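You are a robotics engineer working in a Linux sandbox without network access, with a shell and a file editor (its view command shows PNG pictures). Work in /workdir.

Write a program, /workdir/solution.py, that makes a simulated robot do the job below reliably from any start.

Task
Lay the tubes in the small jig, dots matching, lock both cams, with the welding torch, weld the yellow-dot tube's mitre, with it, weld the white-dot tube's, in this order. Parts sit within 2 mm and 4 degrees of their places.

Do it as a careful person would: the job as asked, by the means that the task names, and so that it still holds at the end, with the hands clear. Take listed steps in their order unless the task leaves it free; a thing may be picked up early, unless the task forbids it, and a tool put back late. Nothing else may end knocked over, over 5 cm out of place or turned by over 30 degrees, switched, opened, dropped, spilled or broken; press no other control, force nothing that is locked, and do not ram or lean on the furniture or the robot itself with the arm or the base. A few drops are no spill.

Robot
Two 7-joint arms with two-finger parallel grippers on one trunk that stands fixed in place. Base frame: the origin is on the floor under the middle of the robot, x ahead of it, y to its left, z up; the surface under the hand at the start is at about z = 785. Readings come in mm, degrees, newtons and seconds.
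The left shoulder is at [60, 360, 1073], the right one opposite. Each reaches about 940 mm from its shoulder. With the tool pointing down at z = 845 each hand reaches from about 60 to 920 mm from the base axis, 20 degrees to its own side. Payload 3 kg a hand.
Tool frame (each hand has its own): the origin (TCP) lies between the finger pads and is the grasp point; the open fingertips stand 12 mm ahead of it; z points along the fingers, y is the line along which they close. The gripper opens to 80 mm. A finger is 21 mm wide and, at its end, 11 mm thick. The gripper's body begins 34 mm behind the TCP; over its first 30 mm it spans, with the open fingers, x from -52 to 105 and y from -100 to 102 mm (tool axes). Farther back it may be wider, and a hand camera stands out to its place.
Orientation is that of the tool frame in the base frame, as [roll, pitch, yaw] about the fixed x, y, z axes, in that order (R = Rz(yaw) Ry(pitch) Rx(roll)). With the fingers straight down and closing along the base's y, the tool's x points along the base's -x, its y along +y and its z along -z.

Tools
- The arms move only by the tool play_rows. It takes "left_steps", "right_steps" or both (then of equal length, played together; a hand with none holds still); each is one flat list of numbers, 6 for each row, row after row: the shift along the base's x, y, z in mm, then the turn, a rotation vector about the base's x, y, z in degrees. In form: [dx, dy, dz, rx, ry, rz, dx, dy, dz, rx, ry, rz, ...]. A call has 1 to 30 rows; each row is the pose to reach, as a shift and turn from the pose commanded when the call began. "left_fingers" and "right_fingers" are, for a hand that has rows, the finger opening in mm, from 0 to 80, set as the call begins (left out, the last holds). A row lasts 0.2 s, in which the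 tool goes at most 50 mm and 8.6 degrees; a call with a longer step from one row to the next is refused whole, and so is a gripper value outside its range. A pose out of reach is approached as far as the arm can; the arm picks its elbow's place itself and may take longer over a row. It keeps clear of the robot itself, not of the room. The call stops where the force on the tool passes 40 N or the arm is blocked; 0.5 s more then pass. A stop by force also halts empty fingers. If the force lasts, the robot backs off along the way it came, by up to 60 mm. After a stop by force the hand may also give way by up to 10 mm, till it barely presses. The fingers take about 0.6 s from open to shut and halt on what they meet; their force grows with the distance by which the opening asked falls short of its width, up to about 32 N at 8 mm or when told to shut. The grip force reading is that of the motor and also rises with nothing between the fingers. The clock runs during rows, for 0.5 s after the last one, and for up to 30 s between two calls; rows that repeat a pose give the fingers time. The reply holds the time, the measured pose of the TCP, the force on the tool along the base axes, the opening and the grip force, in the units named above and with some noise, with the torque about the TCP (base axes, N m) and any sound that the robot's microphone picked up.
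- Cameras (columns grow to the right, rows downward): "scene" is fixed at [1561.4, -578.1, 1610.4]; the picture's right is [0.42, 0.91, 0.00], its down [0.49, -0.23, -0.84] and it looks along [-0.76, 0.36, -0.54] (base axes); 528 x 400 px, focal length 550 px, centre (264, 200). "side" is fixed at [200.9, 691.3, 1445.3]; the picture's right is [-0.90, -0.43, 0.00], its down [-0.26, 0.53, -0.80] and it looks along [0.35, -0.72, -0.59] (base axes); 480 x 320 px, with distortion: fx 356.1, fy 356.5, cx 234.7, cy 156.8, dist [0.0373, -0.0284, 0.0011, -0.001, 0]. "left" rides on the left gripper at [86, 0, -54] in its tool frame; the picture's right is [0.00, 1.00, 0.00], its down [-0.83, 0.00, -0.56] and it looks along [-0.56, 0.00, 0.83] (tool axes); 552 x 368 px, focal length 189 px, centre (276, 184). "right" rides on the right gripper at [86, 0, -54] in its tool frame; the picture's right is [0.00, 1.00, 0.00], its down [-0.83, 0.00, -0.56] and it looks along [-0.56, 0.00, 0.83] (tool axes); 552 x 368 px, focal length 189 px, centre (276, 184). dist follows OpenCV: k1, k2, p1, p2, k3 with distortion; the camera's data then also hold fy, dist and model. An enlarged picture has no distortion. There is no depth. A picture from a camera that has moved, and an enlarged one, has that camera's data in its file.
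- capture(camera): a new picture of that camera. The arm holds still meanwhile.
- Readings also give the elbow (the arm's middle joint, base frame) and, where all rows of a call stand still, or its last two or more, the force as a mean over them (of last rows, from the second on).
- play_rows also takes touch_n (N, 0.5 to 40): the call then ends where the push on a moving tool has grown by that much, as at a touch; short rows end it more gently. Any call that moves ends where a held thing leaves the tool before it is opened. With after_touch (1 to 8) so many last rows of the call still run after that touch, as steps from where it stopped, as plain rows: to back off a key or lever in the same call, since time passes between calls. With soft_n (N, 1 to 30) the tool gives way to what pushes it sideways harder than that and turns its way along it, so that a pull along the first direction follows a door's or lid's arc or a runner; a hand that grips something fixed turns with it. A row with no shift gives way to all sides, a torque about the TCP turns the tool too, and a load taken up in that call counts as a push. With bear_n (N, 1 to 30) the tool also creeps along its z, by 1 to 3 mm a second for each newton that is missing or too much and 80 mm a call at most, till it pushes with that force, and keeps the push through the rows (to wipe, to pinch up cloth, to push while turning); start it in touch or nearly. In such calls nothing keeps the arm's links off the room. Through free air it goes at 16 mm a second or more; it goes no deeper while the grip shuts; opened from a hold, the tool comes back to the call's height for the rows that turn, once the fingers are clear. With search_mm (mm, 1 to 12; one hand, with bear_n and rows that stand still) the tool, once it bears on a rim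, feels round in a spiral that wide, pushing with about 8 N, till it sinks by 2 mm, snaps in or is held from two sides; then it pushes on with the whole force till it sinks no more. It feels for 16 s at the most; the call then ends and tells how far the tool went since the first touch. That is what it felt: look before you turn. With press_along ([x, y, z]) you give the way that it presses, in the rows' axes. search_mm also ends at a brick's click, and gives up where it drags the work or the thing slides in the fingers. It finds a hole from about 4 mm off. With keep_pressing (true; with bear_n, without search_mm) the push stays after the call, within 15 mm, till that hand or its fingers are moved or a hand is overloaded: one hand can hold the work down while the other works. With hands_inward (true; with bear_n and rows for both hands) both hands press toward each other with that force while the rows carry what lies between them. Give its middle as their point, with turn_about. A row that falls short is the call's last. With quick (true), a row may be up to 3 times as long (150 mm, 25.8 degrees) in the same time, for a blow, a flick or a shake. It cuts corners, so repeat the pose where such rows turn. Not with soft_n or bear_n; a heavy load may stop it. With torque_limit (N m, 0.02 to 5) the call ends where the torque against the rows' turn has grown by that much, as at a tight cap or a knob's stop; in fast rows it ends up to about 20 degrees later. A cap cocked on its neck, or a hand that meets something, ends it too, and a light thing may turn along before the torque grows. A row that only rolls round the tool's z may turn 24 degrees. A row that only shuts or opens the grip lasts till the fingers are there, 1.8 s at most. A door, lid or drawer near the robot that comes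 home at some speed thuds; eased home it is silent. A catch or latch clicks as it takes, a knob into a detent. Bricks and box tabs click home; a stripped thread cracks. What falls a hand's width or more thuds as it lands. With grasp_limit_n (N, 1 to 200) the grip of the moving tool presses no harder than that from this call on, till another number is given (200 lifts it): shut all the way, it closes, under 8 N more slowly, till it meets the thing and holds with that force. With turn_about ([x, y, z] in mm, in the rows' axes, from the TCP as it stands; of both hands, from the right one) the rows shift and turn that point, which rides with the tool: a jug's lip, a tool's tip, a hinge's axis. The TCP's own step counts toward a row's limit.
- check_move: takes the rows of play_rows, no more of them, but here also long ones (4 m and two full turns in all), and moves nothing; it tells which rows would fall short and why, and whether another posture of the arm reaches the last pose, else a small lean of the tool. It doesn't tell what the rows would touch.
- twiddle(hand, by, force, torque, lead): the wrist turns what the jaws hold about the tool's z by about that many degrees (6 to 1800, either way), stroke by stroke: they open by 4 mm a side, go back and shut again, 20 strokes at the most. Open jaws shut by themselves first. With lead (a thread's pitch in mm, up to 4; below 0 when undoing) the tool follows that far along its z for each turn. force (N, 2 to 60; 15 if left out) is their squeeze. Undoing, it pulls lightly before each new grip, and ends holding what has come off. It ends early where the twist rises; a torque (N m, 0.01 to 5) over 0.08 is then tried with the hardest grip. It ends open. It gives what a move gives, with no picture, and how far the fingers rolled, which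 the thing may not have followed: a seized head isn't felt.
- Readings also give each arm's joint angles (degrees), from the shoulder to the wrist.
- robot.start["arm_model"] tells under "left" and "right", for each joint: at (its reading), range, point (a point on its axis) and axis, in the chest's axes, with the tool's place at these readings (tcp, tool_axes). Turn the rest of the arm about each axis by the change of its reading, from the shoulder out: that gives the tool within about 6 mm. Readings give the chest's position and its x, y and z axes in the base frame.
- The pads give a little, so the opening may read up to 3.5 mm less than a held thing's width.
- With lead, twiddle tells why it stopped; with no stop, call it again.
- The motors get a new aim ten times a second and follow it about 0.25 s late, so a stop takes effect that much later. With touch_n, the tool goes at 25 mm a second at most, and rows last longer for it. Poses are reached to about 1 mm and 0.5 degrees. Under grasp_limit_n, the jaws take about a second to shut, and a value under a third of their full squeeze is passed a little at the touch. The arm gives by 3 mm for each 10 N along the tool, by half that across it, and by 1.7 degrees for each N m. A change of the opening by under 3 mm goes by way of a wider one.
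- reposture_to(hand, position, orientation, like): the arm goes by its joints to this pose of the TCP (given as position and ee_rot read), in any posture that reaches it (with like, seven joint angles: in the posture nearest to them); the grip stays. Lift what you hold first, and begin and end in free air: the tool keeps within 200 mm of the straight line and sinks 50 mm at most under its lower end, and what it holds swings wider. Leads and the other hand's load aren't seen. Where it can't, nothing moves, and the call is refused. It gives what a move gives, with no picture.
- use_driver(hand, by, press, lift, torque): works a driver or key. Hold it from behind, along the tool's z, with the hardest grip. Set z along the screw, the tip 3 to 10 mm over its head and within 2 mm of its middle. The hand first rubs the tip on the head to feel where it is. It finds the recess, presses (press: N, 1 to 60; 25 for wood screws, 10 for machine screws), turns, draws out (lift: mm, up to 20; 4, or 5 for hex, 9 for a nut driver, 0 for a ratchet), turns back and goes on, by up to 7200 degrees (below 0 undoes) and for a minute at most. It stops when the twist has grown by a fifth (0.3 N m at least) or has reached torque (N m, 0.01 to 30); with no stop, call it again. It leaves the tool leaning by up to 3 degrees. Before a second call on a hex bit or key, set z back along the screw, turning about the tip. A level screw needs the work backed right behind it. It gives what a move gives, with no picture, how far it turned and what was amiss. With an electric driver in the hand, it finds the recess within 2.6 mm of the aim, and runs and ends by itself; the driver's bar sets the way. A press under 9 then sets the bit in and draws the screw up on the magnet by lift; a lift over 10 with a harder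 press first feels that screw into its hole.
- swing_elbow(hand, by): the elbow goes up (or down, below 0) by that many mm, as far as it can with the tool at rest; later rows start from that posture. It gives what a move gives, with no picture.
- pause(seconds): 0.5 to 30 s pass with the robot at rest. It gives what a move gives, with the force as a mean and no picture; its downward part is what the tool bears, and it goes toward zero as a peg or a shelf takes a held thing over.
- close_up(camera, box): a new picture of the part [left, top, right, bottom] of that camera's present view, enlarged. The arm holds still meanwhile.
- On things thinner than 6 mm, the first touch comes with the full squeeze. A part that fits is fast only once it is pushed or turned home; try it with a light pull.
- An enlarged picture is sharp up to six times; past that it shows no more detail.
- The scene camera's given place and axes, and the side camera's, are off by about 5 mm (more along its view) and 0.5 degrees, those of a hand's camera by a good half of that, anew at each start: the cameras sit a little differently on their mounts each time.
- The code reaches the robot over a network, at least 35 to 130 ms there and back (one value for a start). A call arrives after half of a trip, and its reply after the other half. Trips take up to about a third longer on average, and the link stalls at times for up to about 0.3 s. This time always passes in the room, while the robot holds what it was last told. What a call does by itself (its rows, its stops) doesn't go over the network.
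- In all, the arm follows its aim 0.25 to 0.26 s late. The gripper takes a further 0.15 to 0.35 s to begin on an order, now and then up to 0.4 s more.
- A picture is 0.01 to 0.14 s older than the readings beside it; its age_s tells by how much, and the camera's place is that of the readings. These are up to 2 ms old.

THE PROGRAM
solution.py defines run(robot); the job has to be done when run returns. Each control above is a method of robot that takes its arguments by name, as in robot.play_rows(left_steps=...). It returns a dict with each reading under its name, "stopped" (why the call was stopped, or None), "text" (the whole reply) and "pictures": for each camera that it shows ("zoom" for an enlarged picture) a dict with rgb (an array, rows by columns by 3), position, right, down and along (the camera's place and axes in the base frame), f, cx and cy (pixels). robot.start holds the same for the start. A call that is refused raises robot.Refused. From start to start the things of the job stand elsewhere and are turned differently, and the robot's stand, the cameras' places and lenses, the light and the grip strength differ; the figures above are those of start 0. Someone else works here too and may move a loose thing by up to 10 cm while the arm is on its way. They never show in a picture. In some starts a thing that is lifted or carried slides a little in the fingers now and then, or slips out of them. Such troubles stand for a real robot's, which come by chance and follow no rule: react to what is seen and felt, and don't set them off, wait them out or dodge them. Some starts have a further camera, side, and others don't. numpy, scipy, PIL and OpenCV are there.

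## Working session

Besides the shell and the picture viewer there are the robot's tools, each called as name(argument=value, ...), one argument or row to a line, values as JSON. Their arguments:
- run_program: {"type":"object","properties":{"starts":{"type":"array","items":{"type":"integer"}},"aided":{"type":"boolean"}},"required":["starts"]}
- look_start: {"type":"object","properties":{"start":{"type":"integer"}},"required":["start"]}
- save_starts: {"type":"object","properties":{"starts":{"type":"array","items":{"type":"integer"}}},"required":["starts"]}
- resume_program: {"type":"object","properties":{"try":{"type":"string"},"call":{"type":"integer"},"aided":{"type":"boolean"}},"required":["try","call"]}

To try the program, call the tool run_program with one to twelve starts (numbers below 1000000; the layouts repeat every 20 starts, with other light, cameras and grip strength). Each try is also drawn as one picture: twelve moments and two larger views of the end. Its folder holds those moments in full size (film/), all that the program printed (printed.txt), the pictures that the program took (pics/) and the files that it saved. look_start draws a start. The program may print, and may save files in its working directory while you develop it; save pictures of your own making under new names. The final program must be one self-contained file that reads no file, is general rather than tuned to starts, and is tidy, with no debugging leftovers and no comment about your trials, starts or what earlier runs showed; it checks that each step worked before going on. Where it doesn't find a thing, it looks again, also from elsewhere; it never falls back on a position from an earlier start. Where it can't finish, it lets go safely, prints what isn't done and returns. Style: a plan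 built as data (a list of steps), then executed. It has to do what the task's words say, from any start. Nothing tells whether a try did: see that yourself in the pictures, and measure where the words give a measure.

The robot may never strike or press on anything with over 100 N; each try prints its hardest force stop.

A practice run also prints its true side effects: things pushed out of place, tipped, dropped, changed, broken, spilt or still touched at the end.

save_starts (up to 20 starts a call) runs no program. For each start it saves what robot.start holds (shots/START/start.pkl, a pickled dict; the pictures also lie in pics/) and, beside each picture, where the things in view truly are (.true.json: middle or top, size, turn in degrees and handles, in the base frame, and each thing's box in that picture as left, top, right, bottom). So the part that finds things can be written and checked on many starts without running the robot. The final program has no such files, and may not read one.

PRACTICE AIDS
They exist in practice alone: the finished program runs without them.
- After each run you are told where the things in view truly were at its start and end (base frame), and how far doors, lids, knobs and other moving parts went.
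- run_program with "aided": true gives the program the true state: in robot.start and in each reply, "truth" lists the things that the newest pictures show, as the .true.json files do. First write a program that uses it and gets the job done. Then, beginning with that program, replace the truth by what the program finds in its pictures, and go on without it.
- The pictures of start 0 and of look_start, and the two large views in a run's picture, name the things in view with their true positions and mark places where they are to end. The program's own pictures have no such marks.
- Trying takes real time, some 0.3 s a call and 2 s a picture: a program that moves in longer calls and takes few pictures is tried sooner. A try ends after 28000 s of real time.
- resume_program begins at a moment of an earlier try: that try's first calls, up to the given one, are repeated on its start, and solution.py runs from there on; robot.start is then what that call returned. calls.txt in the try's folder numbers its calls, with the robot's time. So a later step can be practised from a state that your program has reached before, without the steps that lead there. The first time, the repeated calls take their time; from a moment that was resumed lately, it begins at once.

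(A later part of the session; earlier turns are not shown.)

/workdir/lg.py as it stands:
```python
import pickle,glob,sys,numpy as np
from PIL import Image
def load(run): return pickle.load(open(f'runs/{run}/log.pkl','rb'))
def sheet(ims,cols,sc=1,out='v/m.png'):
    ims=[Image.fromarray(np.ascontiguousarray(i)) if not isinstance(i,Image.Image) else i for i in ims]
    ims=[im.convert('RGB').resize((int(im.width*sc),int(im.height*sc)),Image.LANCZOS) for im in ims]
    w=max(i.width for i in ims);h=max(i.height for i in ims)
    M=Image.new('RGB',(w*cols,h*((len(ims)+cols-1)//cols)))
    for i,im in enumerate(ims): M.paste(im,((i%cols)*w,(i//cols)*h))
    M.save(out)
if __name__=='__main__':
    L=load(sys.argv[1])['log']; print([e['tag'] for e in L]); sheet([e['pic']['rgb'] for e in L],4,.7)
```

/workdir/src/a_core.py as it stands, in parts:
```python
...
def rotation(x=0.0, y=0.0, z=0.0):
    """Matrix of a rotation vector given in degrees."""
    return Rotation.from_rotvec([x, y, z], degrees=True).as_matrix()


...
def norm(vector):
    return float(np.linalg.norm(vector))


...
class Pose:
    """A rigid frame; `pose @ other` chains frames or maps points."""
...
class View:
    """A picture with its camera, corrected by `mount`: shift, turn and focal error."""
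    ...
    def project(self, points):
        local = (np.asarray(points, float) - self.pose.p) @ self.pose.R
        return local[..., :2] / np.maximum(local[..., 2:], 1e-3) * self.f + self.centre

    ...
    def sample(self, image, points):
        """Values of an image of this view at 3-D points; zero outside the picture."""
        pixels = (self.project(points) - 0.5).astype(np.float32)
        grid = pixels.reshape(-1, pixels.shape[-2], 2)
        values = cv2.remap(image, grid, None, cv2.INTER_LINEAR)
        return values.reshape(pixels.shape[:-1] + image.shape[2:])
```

run_program(
  starts=[21,22,23,24,27,28,29,10,11,12,13,14],
  aided=true,
)

```text
start 21: the program ran to its end; ended at 56 s after 46 calls; force stops 0; side effects: none; picture: runs/021_start21/film.png
truly, at the start (base frame, mm): mitred bar middle [435.0, 113.0, 797.0], turned -89.0 degrees; yellow-dot tube middle [464.0, 188.0, 797.0], turned -10.0 degrees; white-dot tube middle [350.0, 308.0, 797.0], turned 63.0 degrees; welding torch middle [436.0, -430.0, 800.0], turned -3.0 degrees; butt joint plate middle [614.0, 340.0, 787.0], turned -90.0 degrees; angle bracket middle [637.0, -100.0, 804.0], turned -90.0 degrees; butt joint plate middle [666.0, 340.0, 787.0], turned -90.0 degrees; fillet base plate middle [620.0, -100.0, 787.0], turned -90.0 degrees; white cam lever middle [520.0, 10.0, 811.0], turned to 90.0 degrees (shut 0.0, open 90.0); near frame rail middle [796.0, -58.0, 869.0], turned -90.0 degrees; torch cable middle [531.0, -333.0, 822.0]; channel offcut middle [660.0, 29.0, 810.0], turned -90.0 degrees; channel offcut middle [660.0, 106.0, 810.0], turned -92.0 degrees; yellow cam lever middle [410.0, 10.0, 811.0], turned to 90.0 degrees (shut 0.0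, open 90.0); near clamp handle middle [851.0, -331.0, 950.0], turned to -0.0 degrees (shut 0.0, open 60.0); near clamp arm middle [819.0, -331.0, 900.0], turned to 1.3 degrees (shut 0.0, open 85.0)
truly, at the end (base frame, mm): mitred bar middle [435.0, 113.0, 797.0], turned -89.0 degrees; yellow-dot tube middle [464.0, 188.0, 797.0], turned -10.0 degrees; white-dot tube middle [350.0, 308.0, 797.0], turned 63.0 degrees; welding torch middle [436.0, -430.0, 800.0], turned -3.0 degrees; butt joint plate middle [614.0, 340.0, 787.0], turned -90.0 degrees; torch cable middle [531.0, -333.0, 822.0]; yellow cam lever middle [410.0, 10.0, 811.0], turned to 90.0 degrees (shut 0.0, open 90.0); torch trigger middle [447.0, -410.0, 800.0], turned to -0.0 degrees (shut 0.0, open 8.0); butt joint plate middle [666.0, 340.0, 787.0], turned -90.0 degrees; white cam lever middle [520.0, 10.0, 811.0], turned to 90.0 degrees (shut 0.0, open 90.0); first ram pusher middle [802.0, -516.0, 877.0], slid to 21.7 (shut 0.0, open 25.0); gas nozzle middle [315.0, -546.0, 797.0], turned -3.0 degrees; channel offcut middle [660.0, 106.0, 810.0], turned -92.0 degrees; near clamp arm middle [819.0, -331.0, 900.0], turned to 1.3 degrees (shut 0.0, open 85.0); near clamp handle middle [851.0, -331.0, 950.0], turned to -0.0 degrees (shut 0.0, open 60.0); tube offcut middle [688.0, -670.0, 800.0], turned -35.0 degrees
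truly, parts that move: white cam lever turns from 0 (shut) to 90 (open) degrees: 90 at the start, 90 to 90 on the way, 90 at the end; yellow cam lever turns from 0 (shut) to 90 (open) degrees: 90 at the start, 90 to 90 on the way, 90 at the end; near clamp handle turns from 0 (shut) to 60 (open) degrees: -0 at the start, -0 to -0 on the way, -0 at the end; near clamp arm turns from 0 (shut) to 85 (open) degrees: 1.3 at the start, 1.3 to 1.3 on the way, 1.3 at the end; torch trigger turns from 0 (shut) to 8 (open) degrees: -0 at the start, -0 to -0 on the way, -0 at the end; first ram pusher slides from 0 (shut) to 25 (open) mm: 21.7 at the start, 21.7 to 21.7 on the way, 21.7 at the end

start 22: the program ran to its end; ended at 64 s after 46 calls; force stops 0; side effects: none; picture: runs/021_start22/film.png
truly, at the start (base frame, mm): mitred bar middle [501.0, 124.0, 797.0], turned 60.0 degrees; yellow-dot tube middle [414.0, 231.0, 797.0], turned -156.0 degrees; white-dot tube middle [556.0, 271.0, 797.0], turned -43.0 degrees; welding torch middle [498.0, -421.0, 801.0], turned -4.0 degrees; butt joint plate middle [664.0, 290.0, 787.0], turned -90.0 degrees; near clamp handle middle [901.0, -381.0, 950.0], turned to -0.0 degrees (shut 0.0, open 60.0); near clamp arm middle [869.0, -381.0, 900.0], turned to 1.3 degrees (shut 0.0, open 85.0); torch trigger middle [509.0, -402.0, 802.0], turned to -0.0 degrees (shut 0.0, open 8.0); angle bracket middle [687.0, -150.0, 804.0], turned -90.0 degrees; channel offcut middle [710.0, 56.0, 810.0], turned -92.0 degrees; fillet base plate middle [670.0, -150.0, 787.0], turned -90.0 degrees; yellow cam lever middle [460.0, -40.0, 811.0], turned to 90.0 degrees (shut 0.0, open 90.0); butt joint plate middle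 [716.0, 290.0, 787.0], turned -90.0 degrees; white cam lever middle [570.0, -40.0, 811.0], turned to 90.0 degrees (shut 0.0, open 90.0); near frame rail middle [845.0, -108.0, 869.0], turned -90.0 degrees; torch cable middle [815.0, -464.0, 850.0]
truly, at the end (base frame, mm): mitred bar middle [501.0, 124.0, 797.0], turned 60.0 degrees; yellow-dot tube middle [414.0, 231.0, 797.0], turned -156.0 degrees; white-dot tube middle [556.0, 271.0, 797.0], turned -43.0 degrees; welding torch middle [498.0, -421.0, 801.0], turned -4.0 degrees; butt joint plate middle [664.0, 290.0, 787.0], turned -90.0 degrees; butt joint plate middle [716.0, 290.0, 787.0], turned -90.0 degrees; channel offcut middle [710.0, 56.0, 810.0], turned -92.0 degrees; box section offcut middle [730.0, 492.0, 812.0], turned 0.0 degrees; torch trigger middle [509.0, -402.0, 802.0], turned to -0.0 degrees (shut 0.0, open 8.0); white cam lever middle [570.0, -40.0, 811.0], turned to 90.0 degrees (shut 0.0, open 90.0); yellow cam lever middle [460.0, -40.0, 811.0], turned to 90.0 degrees (shut 0.0, open 90.0); gas nozzle middle [374.0, -535.0, 800.0], turned -4.0 degrees; channel offcut middle [710.0, -21.0, 810.0], turned -90.0 degrees; square tube middle [864.0, 461.0, 865.0], turned 0.0 degrees; square tube middle [867.0, 483.0, 865.0], turned 0.0 degrees; torch cable middle [815.0, -464.0, 850.0]
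truly, parts that move: near clamp handle turns from 0 (shut) to 60 (open) degrees: -0 at the start, -0 to -0 on the way, -0 at the end; near clamp arm turns from 0 (shut) to 85 (open) degrees: 1.3 at the start, 1.3 to 1.3 on the way, 1.3 at the end; torch trigger turns from 0 (shut) to 8 (open) degrees: -0 at the start, -0 to -0 on the way, -0 at the end; yellow cam lever turns from 0 (shut) to 90 (open) degrees: 90 at the start, 90 to 90 on the way, 90 at the end; white cam lever turns from 0 (shut) to 90 (open) degrees: 90 at the start, 90 to 90 on the way, 90 at the end; first ram pusher slides from 0 (shut) to 25 (open) mm: 21.7 at the start, 21.7 to 21.7 on the way, 21.7 at the end

start 23: the program ran to its end; ended at 60 s after 46 calls; force stops 0; side effects: none; picture: runs/021_start23/film.png
truly, at the start (base frame, mm): mitred bar middle [680.0, 133.0, 797.0], turned -114.0 degrees; yellow-dot tube middle [576.0, 53.0, 797.0], turned -177.0 degrees; white-dot tube middle [631.0, 307.0, 797.0], turned -77.0 degrees; welding torch middle [641.0, -416.0, 801.0], turned -4.0 degrees; yellow cam lever middle [610.0, -40.0, 811.0], turned to 90.0 degrees (shut 0.0, open 90.0); white cam lever middle [720.0, -40.0, 811.0], turned to 90.0 degrees (shut 0.0, open 90.0); butt joint plate middle [814.0, 290.0, 787.0], turned -90.0 degrees
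truly, at the end (base frame, mm): mitred bar middle [680.0, 133.0, 797.0], turned -114.0 degrees; yellow-dot tube middle [576.0, 53.0, 797.0], turned -177.0 degrees; white-dot tube middle [631.0, 307.0, 797.0], turned -77.0 degrees; welding torch middle [641.0, -416.0, 801.0], turned -4.0 degrees; butt joint plate middle [814.0, 290.0, 787.0], turned -90.0 degrees; butt joint plate middle [866.0, 290.0, 787.0], turned -90.0 degrees; gas nozzle middle [519.0, -531.0, 800.0], turned -4.0 degrees; box section offcut middle [880.0, 492.0, 812.0], turned 0.0 degrees; torch trigger middle [652.0, -396.0, 802.0], turned to -0.0 degrees (shut 0.0, open 8.0); channel offcut middle [860.0, 56.0, 810.0], turned -92.0 degrees; yellow cam lever middle [610.0, -40.0, 811.0], turned to 90.0 degrees (shut 0.0, open 90.0); white cam lever middle [720.0, -40.0, 811.0], turned to 90.0 degrees (shut 0.0, open 90.0); square tube middle [1014.0, 462.0, 865.0], turned 0.0 degrees; channel offcut middle [860.0, -21.0, 810.0], turned -90.0 degrees; square tube middle [1017.0, 483.0, 865.0], turned 0.0 degrees; square tube middle [1020.0, 504.0, 865.0], turned 0.0 degrees
truly, parts that move: yellow cam lever turns from 0 (shut) to 90 (open) degrees: 90 at the start, 90 to 90 on the way, 90 at the end; white cam lever turns from 0 (shut) to 90 (open) degrees: 90 at the start, 90 to 90 on the way, 90 at the end; torch trigger turns from 0 (shut) to 8 (open) degrees: -0 at the start, -0 to -0 on the way, -0 at the end; near clamp arm turns from 0 (shut) to 85 (open) degrees: 1.3 at the start, 1.3 to 1.3 on the way, 1.3 at the end; near clamp handle turns from 0 (shut) to 60 (open) degrees: -0 at the start, -0 to -0 on the way, -0 at the end; first ram pusher slides from 0 (shut) to 25 (open) mm: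 21.7 at the start, 21.7 to 21.7 on the way, 21.7 at the end

start 24: the program ran to its end; ended at 59 s after 46 calls; force stops 0; side effects: none; picture: runs/021_start24/film.png
truly, at the start (base frame, mm): mitred bar middle [610.0, 420.0, 797.0], turned -41.0 degrees; yellow-dot tube middle [625.0, 266.0, 797.0], turned 2.0 degrees; white-dot tube middle [672.0, 313.0, 797.0], turned -2.0 degrees; welding torch middle [644.0, -360.0, 801.0], turned -6.0 degrees; torch cable middle [710.0, -282.0, 824.0]; torch trigger middle [656.0, -341.0, 801.0], turned to -0.0 degrees (shut 0.0, open 8.0); yellow cam lever middle [610.0, 60.0, 811.0], turned to 90.0 degrees (shut 0.0, open 90.0); white cam lever middle [720.0, 60.0, 811.0], turned to 90.0 degrees (shut 0.0, open 90.0); angle bracket middle [837.0, -50.0, 804.0], turned -90.0 degrees; fillet base plate middle [820.0, -50.0, 787.0], turned -90.0 degrees; gas nozzle middle [518.0, -470.0, 800.0], turned -6.0 degrees
truly, at the end (base frame, mm): mitred bar middle [610.0, 420.0, 797.0], turned -41.0 degrees; yellow-dot tube middle [625.0, 266.0, 797.0], turned 2.0 degrees; white-dot tube middle [672.0, 313.0, 797.0], turned -2.0 degrees; welding torch middle [644.0, -360.0, 801.0], turned -6.0 degrees; butt joint plate middle [814.0, 390.0, 787.0], turned -90.0 degrees; butt joint plate middle [866.0, 390.0, 787.0], turned -90.0 degrees; channel offcut middle [860.0, 156.0, 810.0], turned -92.0 degrees; yellow cam lever middle [610.0, 60.0, 811.0], turned to 90.0 degrees (shut 0.0, open 90.0); white cam lever middle [720.0, 60.0, 811.0], turned to 90.0 degrees (shut 0.0, open 90.0); gas nozzle middle [518.0, -470.0, 800.0], turned -6.0 degrees; channel offcut middle [860.0, 79.0, 810.0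], turned -90.0 degrees; torch trigger middle [656.0, -341.0, 801.0], turned to -0.0 degrees (shut 0.0, open 8.0); box section offcut middle [880.0, 592.0, 812.0], turned 0.0 degrees; torch cable middle [710.0, -282.0, 824.0]; fillet base plate middle [820.0, -50.0, 787.0], turned -90.0 degrees; angle bracket middle [837.0, -50.0, 804.0], turned -90.0 degrees
truly, parts that move: torch trigger turns from 0 (shut) to 8 (open) degrees: -0 at the start, -0 to -0 on the way, -0 at the end; yellow cam lever turns from 0 (shut) to 90 (open) degrees: 90 at the start, 90 to 90 on the way, 90 at the end; white cam lever turns from 0 (shut) to 90 (open) degrees: 90 at the start, 90 to 90 on the way, 90 at the end; near clamp arm turns from 0 (shut) to 85 (open) degrees: 1.3 at the start, 1.3 to 1.3 on the way, 1.3 at the end; near clamp handle turns from 0 (shut) to 60 (open) degrees: -0 at the start, -0 to -0 on the way, -0 at the end; first ram pusher slides from 0 (shut) to 25 (open) mm: 21.7 at the start, 21.7 to 21.7 on the way, 21.7 at the end

start 27: the program ran to its end; ended at 70 s after 47 calls; force stops 0; side effects: none; picture: runs/021_start27/film.png
truly, at the start (base frame, mm): mitred bar middle [545.0, 144.0, 797.0], turned -84.0 degrees; yellow-dot tube middle [637.0, 219.0, 797.0], turned 172.0 degrees; white-dot tube middle [525.0, 377.0, 797.0], turned 81.0 degrees; welding torch middle [531.0, -414.0, 802.0], turned 1.0 degrees; butt joint plate middle [714.0, 340.0, 787.0], turned -90.0 degrees; butt joint plate middle [766.0, 340.0, 787.0], turned -90.0 degrees; yellow cam lever middle [510.0, 10.0, 811.0], turned to 90.0 degrees (shut 0.0, open 90.0); channel offcut middle [760.0, 106.0, 810.0], turned -92.0 degrees; angle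 bracket middle [737.0, -100.0, 804.0], turned -90.0 degrees; white cam lever middle [620.0, 10.0, 811.0], turned to 90.0 degrees (shut 0.0, open 90.0); fillet base plate middle [720.0, -100.0, 787.0], turned -90.0 degrees; near frame rail middle [895.0, -58.0, 869.0], turned -90.0 degrees; near clamp handle middle [951.0, -331.0, 950.0], turned to -0.0 degrees (shut 0.0, open 60.0); near clamp arm middle [919.0, -331.0, 900.0], turned to 1.3 degrees (shut 0.0, open 85.0); channel offcut middle [760.0, 29.0, 810.0], turned -90.0 degrees; box section offcut middle [780.0, 542.0, 812.0], turned 0.0 degrees
truly, at the end (base frame, mm): mitred bar middle [545.0, 144.0, 797.0], turned -84.0 degrees; yellow-dot tube middle [637.0, 219.0, 797.0], turned 172.0 degrees; white-dot tube middle [525.0, 377.0, 797.0], turned 81.0 degrees; welding torch middle [531.0, -414.0, 802.0], turned 1.0 degrees; butt joint plate middle [714.0, 340.0, 787.0], turned -90.0 degrees; butt joint plate middle [766.0, 340.0, 787.0], turned -90.0 degrees; torch trigger middle [540.0, -394.0, 802.0], turned to -0.0 degrees (shut 0.0, open 8.0); box section offcut middle [780.0, 542.0, 812.0], turned 0.0 degrees; gas nozzle middle [419.0, -539.0, 800.0], turned 1.0 degrees; channel offcut middle [760.0, 106.0, 810.0], turned -92.0 degrees; yellow cam lever middle [510.0, 10.0, 811.0], turned to 90.0 degrees (shut 0.0, open 90.0); white cam lever middle [620.0, 10.0, 811.0], turned to 90.0 degrees (shut 0.0, open 90.0); square tube middle [914.0, 511.0, 865.0], turned 0.0 degrees; channel offcut middle [760.0, 29.0, 810.0], turned -90.0 degrees; square tube middle [917.0, 533.0, 865.0], turned 0.0 degrees; square tube middle [920.0, 554.0, 865.0], turned 0.0 degrees
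truly, parts that move: yellow cam lever turns from 0 (shut) to 90 (open) degrees: 90 at the start, 90 to 90 on the way, 90 at the end; white cam lever turns from 0 (shut) to 90 (open) degrees: 90 at the start, 90 to 90 on the way, 90 at the end; near clamp handle turns from 0 (shut) to 60 (open) degrees: -0 at the start, -0 to -0 on the way, -0 at the end; near clamp arm turns from 0 (shut) to 85 (open) degrees: 1.3 at the start, 1.3 to 1.3 on the way, 1.3 at the end; torch trigger turns from 0 (shut) to 8 (open) degrees: -0 at the start, -0 to -0 on the way, -0 at the end; first ram pusher slides from 0 (shut) to 25 (open) mm: 21.7 at the start, 21.7 to 21.7 on the way, 21.7 at the end

start 28: the program ran to its end; ended at 57 s after 46 calls; force stops 0; side effects: none; picture: runs/021_start28/film.png
truly, at the start (base frame, mm): mitred bar middle [509.0, 140.0, 797.0], turned 88.0 degrees; yellow-dot tube middle [496.0, 240.0, 797.0], turned -28.0 degrees; white-dot tube middle [570.0, 345.0, 797.0], turned -3.0 degrees; welding torch middle [541.0, -394.0, 801.0], turned -2.0 degrees; yellow cam lever middle [510.0, 10.0, 811.0], turned to 90.0 degrees (shut 0.0, open 90.0); white cam lever middle [620.0, 10.0, 811.0], turned to 90.0 degrees (shut 0.0, open 90.0); angle bracket middle [737.0, -100.0, 804.0], turned -90.0 degrees; fillet base plate middle [720.0, -100.0, 787.0], turned -90.0 degrees; torch trigger middle [551.0, -374.0, 802.0], turned to -0.0 degrees (shut 0.0, open 8.0); channel offcut middle [760.0, 29.0, 810.0], turned -90.0 degrees; butt joint plate middle [714.0, 340.0, 787.0], turned -90.0 degrees; channel offcut middle [760.0, 106.0, 810.0], turned -92.0 degrees
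truly, at the end (base frame, mm): mitred bar middle [509.0, 140.0, 797.0], turned 88.0 degrees; yellow-dot tube middle [496.0, 240.0, 797.0], turned -28.0 degrees; white-dot tube middle [570.0, 345.0, 797.0], turned -3.0 degrees; welding torch middle [541.0, -394.0, 801.0], turned -2.0 degrees; butt joint plate middle [714.0, 340.0, 787.0], turned -90.0 degrees; butt joint plate middle [766.0, 340.0, 787.0], turned -90.0 degrees; box section offcut middle [780.0, 542.0, 812.0], turned 0.0 degrees; torch trigger middle [551.0, -374.0, 802.0], turned to -0.0 degrees (shut 0.0, open 8.0); gas nozzle middle [422.0, -513.0, 800.0], turned -2.0 degrees; channel offcut middle [760.0, 106.0, 810.0], turned -92.0 degrees; yellow cam lever middle [510.0, 10.0, 811.0], turned to 90.0 degrees (shut 0.0, open 90.0); white cam lever middle [620.0, 10.0, 811.0], turned to 90.0 degrees (shut 0.0, open 90.0); channel offcut middle [760.0, 29.0, 810.0], turned -90.0 degrees; square tube middle [914.0, 511.0, 865.0], turned 0.0 degrees; square tube middle [917.0, 533.0, 865.0], turned 0.0 degrees; square tube middle [920.0, 554.0, 865.0], turned 0.0 degrees
truly, parts that move: yellow cam lever turns from 0 (shut) to 90 (open) degrees: 90 at the start, 90 to 90 on the way, 90 at the end; white cam lever turns from 0 (shut) to 90 (open) degrees: 90 at the start, 90 to 90 on the way, 90 at the end; torch trigger turns from 0 (shut) to 8 (open) degrees: -0 at the start, -0 to -0 on the way, -0 at the end; near clamp arm turns from 0 (shut) to 85 (open) degrees: 1.3 at the start, 1.3 to 1.3 on the way, 1.3 at the end; near clamp handle turns from 0 (shut) to 60 (open) degrees: -0 at the start, -0 to -0 on the way, -0 at the end; first ram pusher slides from 0 (shut) to 25 (open) mm: 21.7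 at the start, 21.7 to 21.7 on the way, 21.7 at the end

start 29: the program ran to its end; ended at 57 s after 46 calls; force stops 0; side effects: none; picture: runs/021_start29/film.png
truly, at the start (base frame, mm): mitred bar middle [649.0, 206.0, 797.0], turned -90.0 degrees; yellow-dot tube middle [624.0, 283.0, 797.0], turned -11.0 degrees; white-dot tube middle [627.0, 400.0, 797.0], turned 8.0 degrees; welding torch middle [643.0, -355.0, 801.0], turned -5.0 degrees; yellow cam lever middle [610.0, 60.0, 811.0], turned to 90.0 degrees (shut 0.0, open 90.0); white cam lever middle [720.0, 60.0, 811.0], turned to 90.0 degrees (shut 0.0, open 90.0); torch cable middle [717.0, -277.0, 824.0]; angle bracket middle [837.0, -50.0, 804.0], turned -90.0 degrees; fillet base plate middle [820.0, -50.0, 787.0], turned -90.0 degrees; torch trigger middle [655.0, -336.0, 801.0], turned to -0.0 degrees (shut 0.0, open 8.0); channel offcut middle [860.0, 79.0, 810.0], turned -90.0 degrees
truly, at the end (base frame, mm): mitred bar middle [649.0, 206.0, 797.0], turned -90.0 degrees; yellow-dot tube middle [624.0, 283.0, 797.0], turned -11.0 degrees; white-dot tube middle [627.0, 400.0, 797.0], turned 8.0 degrees; welding torch middle [643.0, -355.0, 801.0], turned -5.0 degrees; butt joint plate middle [814.0, 390.0, 787.0], turned -90.0 degrees; butt joint plate middle [866.0, 390.0, 787.0], turned -90.0 degrees; gas nozzle middle [518.0, -467.0, 800.0], turned -5.0 degrees; box section offcut middle [880.0, 592.0, 812.0], turned 0.0 degrees; torch trigger middle [655.0, -336.0, 801.0], turned to -0.0 degrees (shut 0.0, open 8.0); yellow cam lever middle [610.0, 60.0, 811.0], turned to 90.0 degrees (shut 0.0, open 90.0); channel offcut middle [860.0, 156.0, 810.0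], turned -92.0 degrees; white cam lever middle [720.0, 60.0, 811.0], turned to 90.0 degrees (shut 0.0, open 90.0); torch cable middle [717.0, -277.0, 824.0]; channel offcut middle [860.0, 79.0, 810.0], turned -90.0 degrees; square tube middle [1014.0, 561.0, 865.0], turned 0.0 degrees; square tube middle [1017.0, 583.0, 865.0], turned 0.0 degrees
truly, parts that move: yellow cam lever turns from 0 (shut) to 90 (open) degrees: 90 at the start, 90 to 90 on the way, 90 at the end; white cam lever turns from 0 (shut) to 90 (open) degrees: 90 at the start, 90 to 90 on the way, 90 at the end; torch trigger turns from 0 (shut) to 8 (open) degrees: -0 at the start, -0 to -0 on the way, -0 at the end; near clamp arm turns from 0 (shut) to 85 (open) degrees: 1.3 at the start, 1.3 to 1.3 on the way, 1.3 at the end; near clamp handle turns from 0 (shut) to 60 (open) degrees: -0 at the start, -0 to -0 on the way, -0 at the end; first ram pusher slides from 0 (shut) to 25 (open) mm: 21.7 at the start, 21.7 to 21.7 on the way, 21.7 at the end

start 10: the program ran to its end; ended at 62 s after 46 calls; force stops 0; side effects: none; picture: runs/021_start10/film.png
truly, at the start (base frame, mm): mitred bar middle [603.0, 272.0, 797.0], turned 104.0 degrees; yellow-dot tube middle [582.0, 437.0, 797.0], turned -164.0 degrees; white-dot tube middle [591.0, 357.0, 797.0], turned -170.0 degrees; welding torch middle [631.0, -313.0, 802.0], turned 3.0 degrees; yellow cam lever middle [610.0, 110.0, 811.0], turned to 90.0 degrees (shut 0.0, open 90.0); white cam lever middle [720.0, 110.0, 811.0], turned to 90.0 degrees (shut 0.0, open 90.0); angle bracket middle [837.0, 0.0, 804.0], turned -90.0 degrees; torch trigger middle [640.0, -292.0, 802.0], turned to -0.0 degrees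 (shut 0.0, open 8.0); fillet base plate middle [820.0, 0.0, 787.0], turned -90.0 degrees; channel offcut middle [860.0, 129.0, 810.0], turned -90.0 degrees
truly, at the end (base frame, mm): mitred bar middle [603.0, 272.0, 797.0], turned 104.0 degrees; yellow-dot tube middle [582.0, 437.0, 797.0], turned -164.0 degrees; white-dot tube middle [591.0, 357.0, 797.0], turned -170.0 degrees; welding torch middle [631.0, -313.0, 802.0], turned 3.0 degrees; butt joint plate middle [814.0, 440.0, 787.0], turned -90.0 degrees; yellow cam lever middle [610.0, 110.0, 811.0], turned to 90.0 degrees (shut 0.0, open 90.0); white cam lever middle [720.0, 110.0, 811.0], turned to 90.0 degrees (shut 0.0, open 90.0); butt joint plate middle [866.0, 440.0, 787.0], turned -90.0 degrees; gas nozzle middle [524.0, -441.0, 800.0], turned 3.0 degrees; channel offcut middle [860.0, 206.0, 810.0], turned -92.0 degrees; torch trigger middle [640.0, -292.0, 802.0], turned to -0.0 degrees (shut 0.0, open 8.0); channel offcut middle [860.0, 129.0, 810.0], turned -90.0 degrees; box section offcut middle [880.0, 642.0, 812.0], turned 0.0 degrees; fillet base plate middle [820.0, 0.0, 787.0], turned -90.0 degrees; angle bracket middle [837.0, 0.0, 804.0], turned -90.0 degrees
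truly, parts that move: yellow cam lever turns from 0 (shut) to 90 (open) degrees: 90 at the start, 90 to 90 on the way, 90 at the end; white cam lever turns from 0 (shut) to 90 (open) degrees: 90 at the start, 90 to 90 on the way, 90 at the end; torch trigger turns from 0 (shut) to 8 (open) degrees: -0 at the start, -0 to -0 on the way, -0 at the end; near clamp arm turns from 0 (shut) to 85 (open) degrees: 1.3 at the start, 1.3 to 1.3 on the way, 1.3 at the end; near clamp handle turns from 0 (shut) to 60 (open) degrees: -0 at the start, -0 to -0 on the way, -0 at the end; first ram pusher slides from 0 (shut) to 25 (open) mm: 21.7 at the start, 21.7 to 21.7 on the way, 21.7 at the end

start 11: the program ran to its end; ended at 59 s after 46 calls; force stops 0; side effects: none; picture: runs/021_start11/film.png
truly, at the start (base frame, mm): mitred bar middle [487.0, 61.0, 797.0], turned -85.0 degrees; yellow-dot tube middle [488.0, 260.0, 797.0], turned 162.0 degrees; white-dot tube middle [457.0, 171.0, 797.0], turned -161.0 degrees; welding torch middle [478.0, -424.0, 802.0], turned 1.0 degrees; butt joint plate middle [664.0, 290.0, 787.0], turned -90.0 degrees; butt joint plate middle [716.0, 290.0, 787.0], turned -90.0 degrees; box section offcut middle [730.0, 492.0, 812.0], turned 0.0 degrees; torch trigger middle [487.0, -404.0, 802.0], turned to -0.0 degrees (shut 0.0, open 8.0); yellow cam lever middle [460.0, -40.0, 811.0], turned to 90.0 degrees (shut 0.0, open 90.0); white cam lever middle [570.0, -40.0, 811.0], turned to 90.0 degrees (shut 0.0, open 90.0); square tube middle [864.0, 462.0, 865.0], turned 0.0 degrees; angle bracket middle [687.0, -150.0, 804.0], turned -90.0 degrees; channel offcut middle [710.0, 56.0, 810.0], turned -92.0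 degrees; fillet base plate middle [670.0, -150.0, 787.0], turned -90.0 degrees; square tube middle [867.0, 483.0, 865.0], turned 0.0 degrees; square tube middle [870.0, 504.0, 865.0], turned 0.0 degrees
truly, at the end (base frame, mm): mitred bar middle [487.0, 61.0, 797.0], turned -85.0 degrees; yellow-dot tube middle [488.0, 260.0, 797.0], turned 162.0 degrees; white-dot tube middle [457.0, 171.0, 797.0], turned -161.0 degrees; welding torch middle [478.0, -424.0, 802.0], turned 1.0 degrees; yellow cam lever middle [460.0, -40.0, 811.0], turned to 90.0 degrees (shut 0.0, open 90.0); white cam lever middle [570.0, -40.0, 811.0], turned to 90.0 degrees (shut 0.0, open 90.0); butt joint plate middle [664.0, 290.0, 787.0], turned -90.0 degrees; channel offcut middle [710.0, 56.0, 810.0], turned -92.0 degrees; butt joint plate middle [716.0, 290.0, 787.0], turned -90.0 degrees; torch trigger middle [487.0, -404.0, 802.0], turned to -0.0 degrees (shut 0.0, open 8.0); channel offcut middle [710.0, -21.0, 810.0], turned -90.0 degrees; gas nozzle middle [365.0, -548.0, 801.0], turned 1.0 degrees; torch cable middle [816.0, -479.0, 852.0]; fillet base plate middle [670.0, -150.0, 787.0], turned -90.0 degrees; angle bracket middle [687.0, -150.0, 804.0], turned -90.0 degrees; near clamp arm middle [869.0, -381.0, 900.0], turned to 1.3 degrees (shut 0.0, open 85.0)
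truly, parts that move: torch trigger turns from 0 (shut) to 8 (open) degrees: -0 at the start, -0 to -0 on the way, -0 at the end; yellow cam lever turns from 0 (shut) to 90 (open) degrees: 90 at the start, 90 to 90 on the way, 90 at the end; white cam lever turns from 0 (shut) to 90 (open) degrees: 90 at the start, 90 to 90 on the way, 90 at the end; near clamp handle turns from 0 (shut) to 60 (open) degrees: -0 at the start, -0 to -0 on the way, -0 at the end; near clamp arm turns from 0 (shut) to 85 (open) degrees: 1.3 at the start, 1.3 to 1.3 on the way, 1.3 at the end; first ram pusher slides from 0 (shut) to 25 (open) mm: 21.7 at the start, 21.7 to 21.7 on the way, 21.7 at the end

start 12: the program ran to its end; ended at 58 s after 46 calls; force stops 0; side effects: none; picture: runs/021_start12/film.png
truly, at the start (base frame, mm): mitred bar middle [525.0, 149.0, 797.0], turned -105.0 degrees; yellow-dot tube middle [481.0, 287.0, 797.0], turned 97.0 degrees; white-dot tube middle [598.0, 303.0, 797.0], turned 53.0 degrees; welding torch middle [492.0, -375.0, 801.0], turned -3.0 degrees; angle bracket middle [687.0, -100.0, 804.0], turned -90.0 degrees; butt joint plate middle [664.0, 340.0, 787.0], turned -90.0 degrees; fillet base plate middle [670.0, -100.0, 787.0], turned -90.0 degrees; near frame rail middle [845.0, -58.0, 869.0], turned -90.0 degrees; butt joint plate middle [716.0, 340.0, 787.0], turned -90.0 degrees; white cam lever middle [570.0, 10.0, 811.0], turned to 90.0 degrees (shut 0.0, open 90.0); channel offcut middle [710.0, 29.0, 810.0], turned -90.0 degrees; channel offcut middle [710.0, 106.0, 810.0], turned -92.0 degrees; yellow cam lever middle [460.0, 10.0, 811.0], turned to 90.0 degrees (shut 0.0, open 90.0); near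 clamp handle middle [901.0, -331.0, 950.0], turned to -0.0 degrees (shut 0.0, open 60.0); near clamp arm middle [869.0, -331.0, 900.0], turned to 1.3 degrees (shut 0.0, open 85.0); box section offcut middle [730.0, 542.0, 812.0], turned 0.0 degrees
truly, at the end (base frame, mm): mitred bar middle [525.0, 149.0, 797.0], turned -105.0 degrees; yellow-dot tube middle [481.0, 287.0, 797.0], turned 97.0 degrees; white-dot tube middle [598.0, 303.0, 797.0], turned 53.0 degrees; welding torch middle [492.0, -375.0, 801.0], turned -3.0 degrees; butt joint plate middle [664.0, 340.0, 787.0], turned -90.0 degrees; butt joint plate middle [716.0, 340.0, 787.0], turned -90.0 degrees; channel offcut middle [710.0, 106.0, 810.0], turned -92.0 degrees; box section offcut middle [730.0, 542.0, 812.0], turned 0.0 degrees; white cam lever middle [570.0, 10.0, 811.0], turned to 90.0 degrees (shut 0.0, open 90.0); channel offcut middle [710.0, 29.0, 810.0], turned -90.0 degrees; torch trigger middle [503.0, -355.0, 801.0], turned to -0.0 degrees (shut 0.0, open 8.0); yellow cam lever middle [460.0, 10.0, 811.0], turned to 90.0 degrees (shut 0.0, open 90.0); gas nozzle middle [371.0, -491.0, 799.0], turned -3.0 degrees; square tube middle [864.0, 511.0, 865.0], turned 0.0 degrees; square tube middle [867.0, 533.0, 865.0], turned 0.0 degrees; square tube middle [870.0, 554.0, 865.0], turned 0.0 degrees
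truly, parts that move: white cam lever turns from 0 (shut) to 90 (open) degrees: 90 at the start, 90 to 90 on the way, 90 at the end; yellow cam lever turns from 0 (shut) to 90 (open) degrees: 90 at the start, 90 to 90 on the way, 90 at the end; near clamp handle turns from 0 (shut) to 60 (open) degrees: -0 at the start, -0 to -0 on the way, -0 at the end; near clamp arm turns from 0 (shut) to 85 (open) degrees: 1.3 at the start, 1.3 to 1.3 on the way, 1.3 at the end; torch trigger turns from 0 (shut) to 8 (open) degrees: -0 at the start, -0 to -0 on the way, -0 at the end; first ram pusher slides from 0 (shut) to 25 (open) mm: 21.7 at the start, 21.7 to 21.7 on the way, 21.7 at the end

start 13: the program ran to its end; ended at 56 s after 46 calls; force stops 0; side effects: none; picture: runs/021_start13/film.png
truly, at the start (base frame, mm): mitred bar middle [474.0, 243.0, 797.0], turned -85.0 degrees; yellow-dot tube middle [541.0, 296.0, 797.0], turned 5.0 degrees; white-dot tube middle [489.0, 378.0, 797.0], turned 31.0 degrees; welding torch middle [533.0, -293.0, 801.0], turned -1.0 degrees; angle bracket middle [737.0, 0.0, 804.0], turned -90.0 degrees; fillet base plate middle [720.0, 0.0, 787.0], turned -90.0 degrees; near frame rail middle [896.0, 42.0, 869.0], turned -90.0 degrees; white cam lever middle [620.0, 110.0, 811.0], turned to 90.0 degrees (shut 0.0, open 90.0); near clamp handle middle [951.0, -231.0, 950.0], turned to -0.0 degrees (shut 0.0, open 60.0); near clamp arm middle [919.0, -231.0, 900.0], turned to 1.3 degrees (shut 0.0, open 85.0); yellow cam lever middle [510.0, 110.0, 811.0], turned to 90.0 degrees (shut 0.0, open 90.0); channel offcut middle [760.0, 129.0, 810.0], turned -90.0 degrees; torch trigger middle [543.0,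 -273.0, 802.0], turned to -0.0 degrees (shut 0.0, open 8.0); torch cable middle [904.0, -282.0, 861.0]; channel offcut middle [760.0, 206.0, 810.0], turned -92.0 degrees; butt joint plate middle [714.0, 440.0, 787.0], turned -90.0 degrees
truly, at the end (base frame, mm): mitred bar middle [474.0, 243.0, 797.0], turned -85.0 degrees; yellow-dot tube middle [541.0, 296.0, 797.0], turned 5.0 degrees; white-dot tube middle [489.0, 378.0, 797.0], turned 31.0 degrees; welding torch middle [533.0, -293.0, 801.0], turned -1.0 degrees; butt joint plate middle [714.0, 440.0, 787.0], turned -90.0 degrees; yellow cam lever middle [510.0, 110.0, 811.0], turned to 90.0 degrees (shut 0.0, open 90.0); white cam lever middle [620.0, 110.0, 811.0], turned to 90.0 degrees (shut 0.0, open 90.0); butt joint plate middle [766.0, 440.0, 787.0], turned -90.0 degrees; gas nozzle middle [417.0, -415.0, 800.0], turned -1.0 degrees; channel offcut middle [760.0, 206.0, 810.0], turned -92.0 degrees; torch trigger middle [543.0, -273.0, 802.0], turned to -0.0 degrees (shut 0.0, open 8.0); channel offcut middle [760.0, 129.0, 810.0], turned -90.0 degrees; box section offcut middle [780.0, 642.0, 812.0], turned 0.0 degrees; wire speed dial middle [666.0, -824.0, 1004.0], turned to 120.0 degrees (shut 0.0, open 240.0); spool door catch middle [596.0, -858.0, 1070.0], turned to -0.0 degrees (shut 0.0, open 90.0); tube offcut middle [788.0, -570.0, 800.0], turned -35.0 degrees
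truly, parts that move: white cam lever turns from 0 (shut) to 90 (open) degrees: 90 at the start, 90 to 90 on the way, 90 at the end; near clamp handle turns from 0 (shut) to 60 (open) degrees: -0 at the start, -0 to -0 on the way, -0 at the end; near clamp arm turns from 0 (shut) to 85 (open) degrees: 1.3 at the start, 1.3 to 1.3 on the way, 1.3 at the end; yellow cam lever turns from 0 (shut) to 90 (open) degrees: 90 at the start, 90 to 90 on the way, 90 at the end; torch trigger turns from 0 (shut) to 8 (open) degrees: -0 at the start, -0 to -0 on the way, -0 at the end; first ram pusher slides from 0 (shut) to 25 (open) mm: 21.7 at the start, 21.7 to 21.7 on the way, 21.7 at the end; wire speed dial turns from 0 (shut) to 240 (open) degrees: 120 at the start, 120 to 120 on the way, 120 at the end; spool door catch turns from 0 (shut) to 90 (open) degrees: -0 at the start, -0 to -0 on the way, -0 at the end

start 14: the program ran to its end; ended at 59 s after 46 calls; force stops 0; side effects: none; picture: runs/021_start14/film.png
truly, at the start (base frame, mm): mitred bar middle [558.0, 69.0, 797.0], turned 96.0 degrees; yellow-dot tube middle [629.0, 191.0, 797.0], turned -116.0 degrees; white-dot tube middle [541.0, 309.0, 797.0], turned -99.0 degrees; welding torch middle [531.0, -463.0, 802.0], turned 2.0 degrees; butt joint plate middle [714.0, 290.0, 787.0], turned -90.0 degrees; yellow cam lever middle [510.0, -40.0, 811.0], turned to 90.0 degrees (shut 0.0, open 90.0); butt joint plate middle [766.0, 290.0, 787.0], turned -90.0 degrees; white cam lever middle [620.0, -40.0, 811.0], turned to 90.0 degrees (shut 0.0, open 90.0); torch trigger middle [539.0, -443.0, 802.0], turned to -0.0 degrees (shut 0.0, open 8.0); box section offcut middle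 [780.0, 492.0, 812.0], turned 0.0 degrees; angle bracket middle [737.0, -150.0, 804.0], turned -90.0 degrees; fillet base plate middle [720.0, -150.0, 787.0], turned -90.0 degrees; channel offcut middle [760.0, 56.0, 810.0], turned -92.0 degrees; square tube middle [914.0, 462.0, 865.0], turned 0.0 degrees; channel offcut middle [760.0, -21.0, 810.0], turned -90.0 degrees; square tube middle [917.0, 483.0, 865.0], turned 0.0 degrees
truly, at the end (base frame, mm): mitred bar middle [558.0, 69.0, 797.0], turned 96.0 degrees; yellow-dot tube middle [629.0, 191.0, 797.0], turned -116.0 degrees; white-dot tube middle [541.0, 309.0, 797.0], turned -99.0 degrees; welding torch middle [531.0, -463.0, 802.0], turned 2.0 degrees; butt joint plate middle [714.0, 290.0, 787.0], turned -90.0 degrees; butt joint plate middle [766.0, 290.0, 787.0], turned -90.0 degrees; torch trigger middle [539.0, -443.0, 802.0], turned to -0.0 degrees (shut 0.0, open 8.0); box section offcut middle [780.0, 492.0, 812.0], turned 0.0 degrees; gas nozzle middle [421.0, -591.0, 800.0], turned 2.0 degrees; channel offcut middle [760.0, 56.0, 810.0], turned -92.0 degrees; yellow cam lever middle [510.0, -40.0, 811.0], turned to 90.0 degrees (shut 0.0, open 90.0); white cam lever middle [620.0, -40.0, 811.0], turned to 90.0 degrees (shut 0.0, open 90.0); square tube middle [914.0, 462.0, 865.0], turned 0.0 degrees; channel offcut middle [760.0, -21.0, 810.0], turned -90.0 degrees; square tube middle [917.0, 483.0, 865.0], turned 0.0 degrees; square tube middle [920.0, 504.0, 865.0], turned 0.0 degrees
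truly, parts that move: yellow cam lever turns from 0 (shut) to 90 (open) degrees: 90 at the start, 90 to 90 on the way, 90 at the end; white cam lever turns from 0 (shut) to 90 (open) degrees: 90 at the start, 90 to 90 on the way, 90 at the end; torch trigger turns from 0 (shut) to 8 (open) degrees: -0 at the start, -0 to -0 on the way, -0 at the end; near clamp arm turns from 0 (shut) to 85 (open) degrees: 1.3 at the start, 1.3 to 1.3 on the way, 1.3 at the end; near clamp handle turns from 0 (shut) to 60 (open) degrees: -0 at the start, -0 to -0 on the way, -0 at the end; first ram pusher slides from 0 (shut) to 25 (open) mm: 21.7 at the start, 21.7 to 21.7 on the way, 21.7 at the end
```

```bash
cd /workdir; cat > src/b_dots.py <<'EOF'


def plane_grid(centre, half_x, half_y, step):
    """Points of a level patch; rows run along x and columns along y."""
    xs = np.arange(-half_x, half_x + step / 2, step)
    ys = np.arange(-half_y, half_y + step / 2, step)
    return np.stack(np.meshgrid(xs, ys, [0.0], indexing='ij'), -1)[:, :, 0] + centre


def tint(rgb, colour):
    """How strongly each pixel has the colour of a paint dot."""
    r, g, b = np.moveaxis(rgb.astype(np.float32), -1, 0)
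    if colour == 'red':
        return r - np.maximum(g, b)
    if colour == 'yellow':
        return np.minimum(r, g) - b
    return 2 * np.minimum(np.minimum(r, g), b) - np.maximum(np.maximum(r, g), b)


DOT_RADIUS = 7.0
DOT_CONTRAST = 45.0


def dot_map(view, colour, grid, step):
    """From 0 to 1: how much each place of a level grid stands out from all sides like a dot."""
    patch = tint(view.sample(view.rgb, grid), colour)
    ring = np.radians(np.arange(0, 360, 45))

    def around(radius):
        shifts = np.c_[np.cos(ring), np.sin(ring)] * radius / step
        return [cv2.warpAffine(patch, np.float32([[1, 0, dx], [0, 1, dy]]), patch.shape[::-1],
                               borderValue=255) for dx, dy in shifts]

    patch = cv2.GaussianBlur(patch, (0, 0), 1.0 / step)
    inner, outer = np.sort(around(DOT_RADIUS - 3), 0), np.sort(around(DOT_RADIUS + 3), 0)
    return np.clip((inner[1] - outer[-2]) / DOT_CONTRAST, 0, 1)


def dot_centre(view, colour, guess, reach=8.0):
    """Middle of a whole, round dot near `guess`, at that height; None if there is none."""
    step = 0.5
    grid = plane_grid(guess, reach + 12, reach + 12, step)
    strength = cv2.GaussianBlur(dot_map(view, colour, grid, step), (0, 0), 1.5 / step)
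    strength[np.linalg.norm(grid - guess, axis=-1) > reach] = 0
    peak = np.unravel_index(strength.argmax(), strength.shape)
    if strength[peak] < 0.15:
        return None
    centre, angles = grid[peak], np.radians(np.arange(0, 360, 10))
    spokes = np.c_[np.cos(angles), np.sin(angles), 0 * angles]
    radii = np.arange(3.0, 11.01, 0.25)
    image = cv2.GaussianBlur(tint(view.rgb, colour), (0, 0), 0.6)
    for _ in range(3):
        profiles = view.sample(image, centre + spokes[:, None] * radii[:, None])
        fall = np.maximum(profiles[:, :-1] - profiles[:, 1:], 0) ** 3 + 1e-6
        rim = fall @ (radii[1:] - 0.125) / fall.sum(1)
        circle = least_squares(lambda c: spokes[:, :2] @ c[:2] + c[2] - rim, [0, 0, DOT_RADIUS],
                               loss='cauchy', f_scale=0.3)
        centre = centre + [*circle.x[:2], 0]
    round_enough = np.mean(np.abs(circle.fun) < 0.6) > 0.8 and abs(circle.x[2] - DOT_RADIUS) < 1.0
    return centre if round_enough else None


# ---------------------------------------------------------------- the jig

# The jig's frame: the origin is the inner red dot on the plate's top, y points to the cams.
TABLE_Z = 785.0
PLATE_THICKNESS = 10.0
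PAINT = 0.6
JIG_DOTS = [('red', (0.0, 0.0, PAINT)), ('red', (0.0, -22.5, PAINT)),
            ('yellow', (-67.5, 76.0, PAINT)), ('yellow', (-91.5, 68.0, PAINT)),
            ('white', (67.5, 76.0, PAINT)), ('white', (91.5, 68.0, PAINT))]


def search_jig(view, centre, half_x, half_y):
    """Rough pose of the jig, from the pattern of its six dots; None if it isn't seen."""
    step = 2.0
    grid = plane_grid([centre[0], centre[1], TABLE_Z + PLATE_THICKNESS], half_x, half_y, step)
    maps = {colour: cv2.GaussianBlur(cv2.dilate(dot_map(view, colour, grid, step), None), (0, 0), 1)
            for colour in ('red', 'yellow', 'white')}
    best, found = 2.4, None
    for yaw in np.arange(-30, 31, 1.5):
        votes = 0
        for colour, place in JIG_DOTS:
            dx, dy, _ = rotation(z=yaw) @ place / step
            votes = votes + cv2.warpAffine(maps[colour], np.float32([[1, 0, -dy], [0, 1, -dx]]),
                                           grid.shape[1::-1])
        if votes.max() > best:
            best = votes.max()
            found = Pose(grid[np.unravel_index(votes.argmax(), votes.shape)], rotation(z=yaw))
    return found


def calibrate(pictures, jig):
    """Fit a hand camera's mount and the jig's pose to the dots in several pictures.

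    Returns (mount, jig), or None if too few dots were seen or they disagree."""
    def unpack(x):
        return x[:7], Pose(x[7:10], rotation(z=x[10]))

    def misfit(x, sightings):
        mount, pose = unpack(x)
        views = [View(picture, mount) for picture in pictures]
        errors = [(views[i].project(pose @ place) - pixel) / 0.25 for i, place, pixel in sightings]
        expected = np.r_[mount / [3, 3, 4, 0.4, 0.4, 0.4, 0.5], (x[9] - TABLE_Z - PLATE_THICKNESS) / 2]
        return np.concatenate(errors + [expected])

    x = np.r_[np.zeros(7), jig.p, jig.yaw]
    for reach in (12.0, 4.0):
        mount, jig = unpack(x)
        sightings = []
        for i, picture in enumerate(pictures):
            view = View(picture, mount)
            for colour, place in JIG_DOTS:
                seen = dot_centre(view, colour, jig @ place, reach)
                if seen is not None:
                    sightings.append((i, place, view.project(seen)))
        if len(sightings) < 3 * len(pictures):
            return None
        fit = least_squares(misfit, x, args=(sightings,), loss='soft_l1')
        x = fit.x
    DBG.update(n=len(sightings), fun=fit.fun, s=sightings)
    return unpack(x) if np.median(np.abs(fit.fun)) < 2.0 else None
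DBG={}
EOF
cat > dev.py <<'EOF'
import glob,pickle,time,numpy as np
from lg import sheet
exec(''.join(open(f).read() for f in sorted(glob.glob('/workdir/src/[a-f]_*.py'))))
np.set_printoptions(precision=2,suppress=True,linewidth=200)
def runs(pat): return [(r.split('start')[-1],pickle.load(open(r+'/log.pkl','rb'))) for r in sorted(glob.glob('runs/'+pat))]
def pics(D,pre): return [e for e in D['log'] if e['tag'].startswith(pre)]
def tr(e): return {t['name']:t for t in e['truth'] or []}
EOF
cat > t2.py <<'EOF'
from dev import *
cal={}
for n,D in runs('021_*'):
    t=time.time(); O=D['O']
    j0=search_jig(View(pics(D,'r_over')[0]['pic']),[560,-50],260,320)
    j=search_jig(View(pics(D,'r_overz')[0]['pic']),[560,-50],260,320)
    print(n,'rough',None if j0 is None else (j0.p-O,j0.yaw),None if j is None else (j.p-O,round(j.yaw,1)),round(time.time()-t,1))
    j=j or j0
    for h in 'rl':
        t=time.time(); r=calibrate([e['pic'] for e in pics(D,h+'_cal')],j)
        if r is None: print('  ',h,'FAIL'); continue
        print('  ',h,r[0],r[1].p-O,round(r[1].yaw,2),DBG['n'],'rms px',round(.25*np.sqrt(np.mean(DBG['fun'][:-8]**2)),2),round(time.time()-t,1))
        cal[n,h]=(r[0],r[1].p,r[1].R)
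pickle.dump(cal,open('v/cal.pkl','wb'))
EOF
python3 t2.py
```

```text
10 rough (array([1. , 1.5, 0. ]), 0.0) (array([1. , 1.5, 0. ]), 0.0) 0.8
   r [2.   0.82 2.13 0.31 0.04 0.06 0.28] [-0.28  0.28  0.27] 0.06 18 rms px 0.19 1.1
   l [ 2.97  0.36  4.52 -0.18  0.23  0.06  0.01] [-0.09 -0.59  0.11] 0.18 23 rms px 0.15 1.0
11 rough (array([ 1. , -0.5,  0. ]), 0.0) (array([-1. , -0.5,  0. ]), 0.0) 0.7
   r [ 0.98 -0.72  0.07 -0.06  0.06  0.02  0.05] [-0.65 -0.27  0.68] -0.22 17 rms px 0.17 1.0
   l [-0.4  -0.57 -0.77  0.15  0.04 -0.27 -0.19] [ 0.25 -1.    0.19] 0.26 22 rms px 0.19 1.3
12 rough (array([-1. ,  1.5,  0. ]), 0.0) (array([-3. , -0.5,  0. ]), 0.0) 1.0
   r [-2.12  0.23 -1.48 -0.12 -0.03  0.08 -0.1 ] [-0.63 -0.69  0.73] 0.04 17 rms px 0.15 0.9
   l [ 0.38 -0.49 -2.87 -0.01  0.21 -0.16 -0.22] [ 0.79 -1.16  0.68] 0.48 23 rms px 0.19 0.9
13 rough (array([5. , 1.5, 0. ]), 0.0) (array([5. , 1.5, 0. ]), 0.0) 0.6
   r [-4.02  1.02 -4.96  0.4  -0.22  0.05 -0.13] [ 0.79 -0.66 -0.42] -0.17 17 rms px 0.14 0.8
   l [-1.63  1.38 -0.22 -0.22  0.02 -0.32 -0.36] [ 0.6  -0.33 -0.48] 0.0 22 rms px 0.14 1.0
14 rough (array([3. , 5.5, 0. ]), 0.0) (array([5. , 5.5, 0. ]), 0.0) 0.5
   r [-1.07 -0.8   1.4   0.51 -0.26 -0.12 -0.05] [-1.34  0.17  1.49] -0.2 17 rms px 0.14 0.8
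   l [-0.72  0.35  7.05 -0.4   0.45 -0.03  0.14] [-0.15 -0.69 -0.47] 0.32 21 rms px 0.23 1.2
21 rough (array([ 3. , -2.5,  0. ]), 0.0) (array([ 3. , -2.5,  0. ]), 0.0) 0.6
   r [ 0.8  -0.25 -4.26  0.03  0.08 -0.02 -0.03] [ 1.3   0.32 -0.29] 0.16 17 rms px 0.18 0.9
   l [ 1.61  0.04  1.69 -0.25 -0.03 -0.15 -0.15] [ 0.29  0.35 -0.08] 0.23 22 rms px 0.15 1.2
22 rough (array([-1. , -0.5,  0. ]), 0.0) (array([-1. , -0.5,  0. ]), 0.0) 0.6
   r [ 1.73  1.69 -1.02  0.06 -0.08 -0.07 -0.06] [-0.29  0.19  0.13] 0.03 17 rms px 0.13 0.7
   l [-1.66  1.31 -3.32 -0.01 -0.17 -0.11 -0.21] [-0.58 -0.59  0.74] 0.21 22 rms px 0.15 1.0
23 rough (array([1. , 3.5, 0. ]), 0.0) (array([1. , 3.5, 0. ]), 0.0) 0.8
   r [-1.67  0.87 -0.95  0.21 -0.17 -0.03  0.1 ] [-0.39 -0.02 -0.48] 0.07 18 rms px 0.15 0.9
   l [-1.09 -2.03  3.81  0.04  0.15 -0.2  -0.18] [ 0.04 -0.7   0.03] 0.02 22 rms px 0.17 1.1
24 rough (array([3. , 1.5, 0. ]), 0.0) (array([3. , 1.5, 0. ]), 1.5) 0.6
   r [-1.63  0.27 -2.66  0.49 -0.03  0.03 -0.02] [-0.55 -0.82  0.45] 0.02 15 rms px 0.09 0.7
   l [-1.84  2.84  4.69  0.05 -0.15 -0.59  0.01] [ 0.63 -0.97  0.22] 0.38 19 rms px 0.13 1.0
27 rough (array([-3. , -0.5,  0. ]), 0.0) (array([-3. , -0.5,  0. ]), 0.0) 0.7
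   r [ 1.77  4.06 -2.64  0.17 -0.34 -0.14  0.2 ] [-0.74 -0.74  0.06] -0.23 18 rms px 0.19 0.8
   l [-1.32 -1.18  0.    0.06  0.01  0.17 -0.15] [ 0.28 -0.83  0.06] -0.04 23 rms px 0.16 1.0
28 rough (array([-1. , -0.5,  0. ]), 0.0) (array([-1. , -0.5,  0. ]), 0.0) 0.6
   r [-0.57  1.42 -2.76  0.1   0.02  0.06 -0.11] [-0.83 -0.37  1.86] 0.28 17 rms px 0.12 0.8
   l [ 0.28 -1.12 -1.05  0.05 -0.03  0.11 -0.13] [-0.15 -0.85 -0.1 ] 0.07 23 rms px 0.16 1.0
29 rough (array([3. , 3.5, 0. ]), 0.0) (array([5. , 3.5, 0. ]), 0.0) 0.6
   r [ 0.1  -0.59  3.11  0.04 -0.19  0.06  0.08] [0.36 0.15 3.28] -0.4 17 rms px 0.29 0.8
   l [-1.68 -1.73 -2.81 -0.08  0.58 -0.12  0.04] [ 0.63  0.36 -2.53] 0.34 18 rms px 0.31 1.1
```

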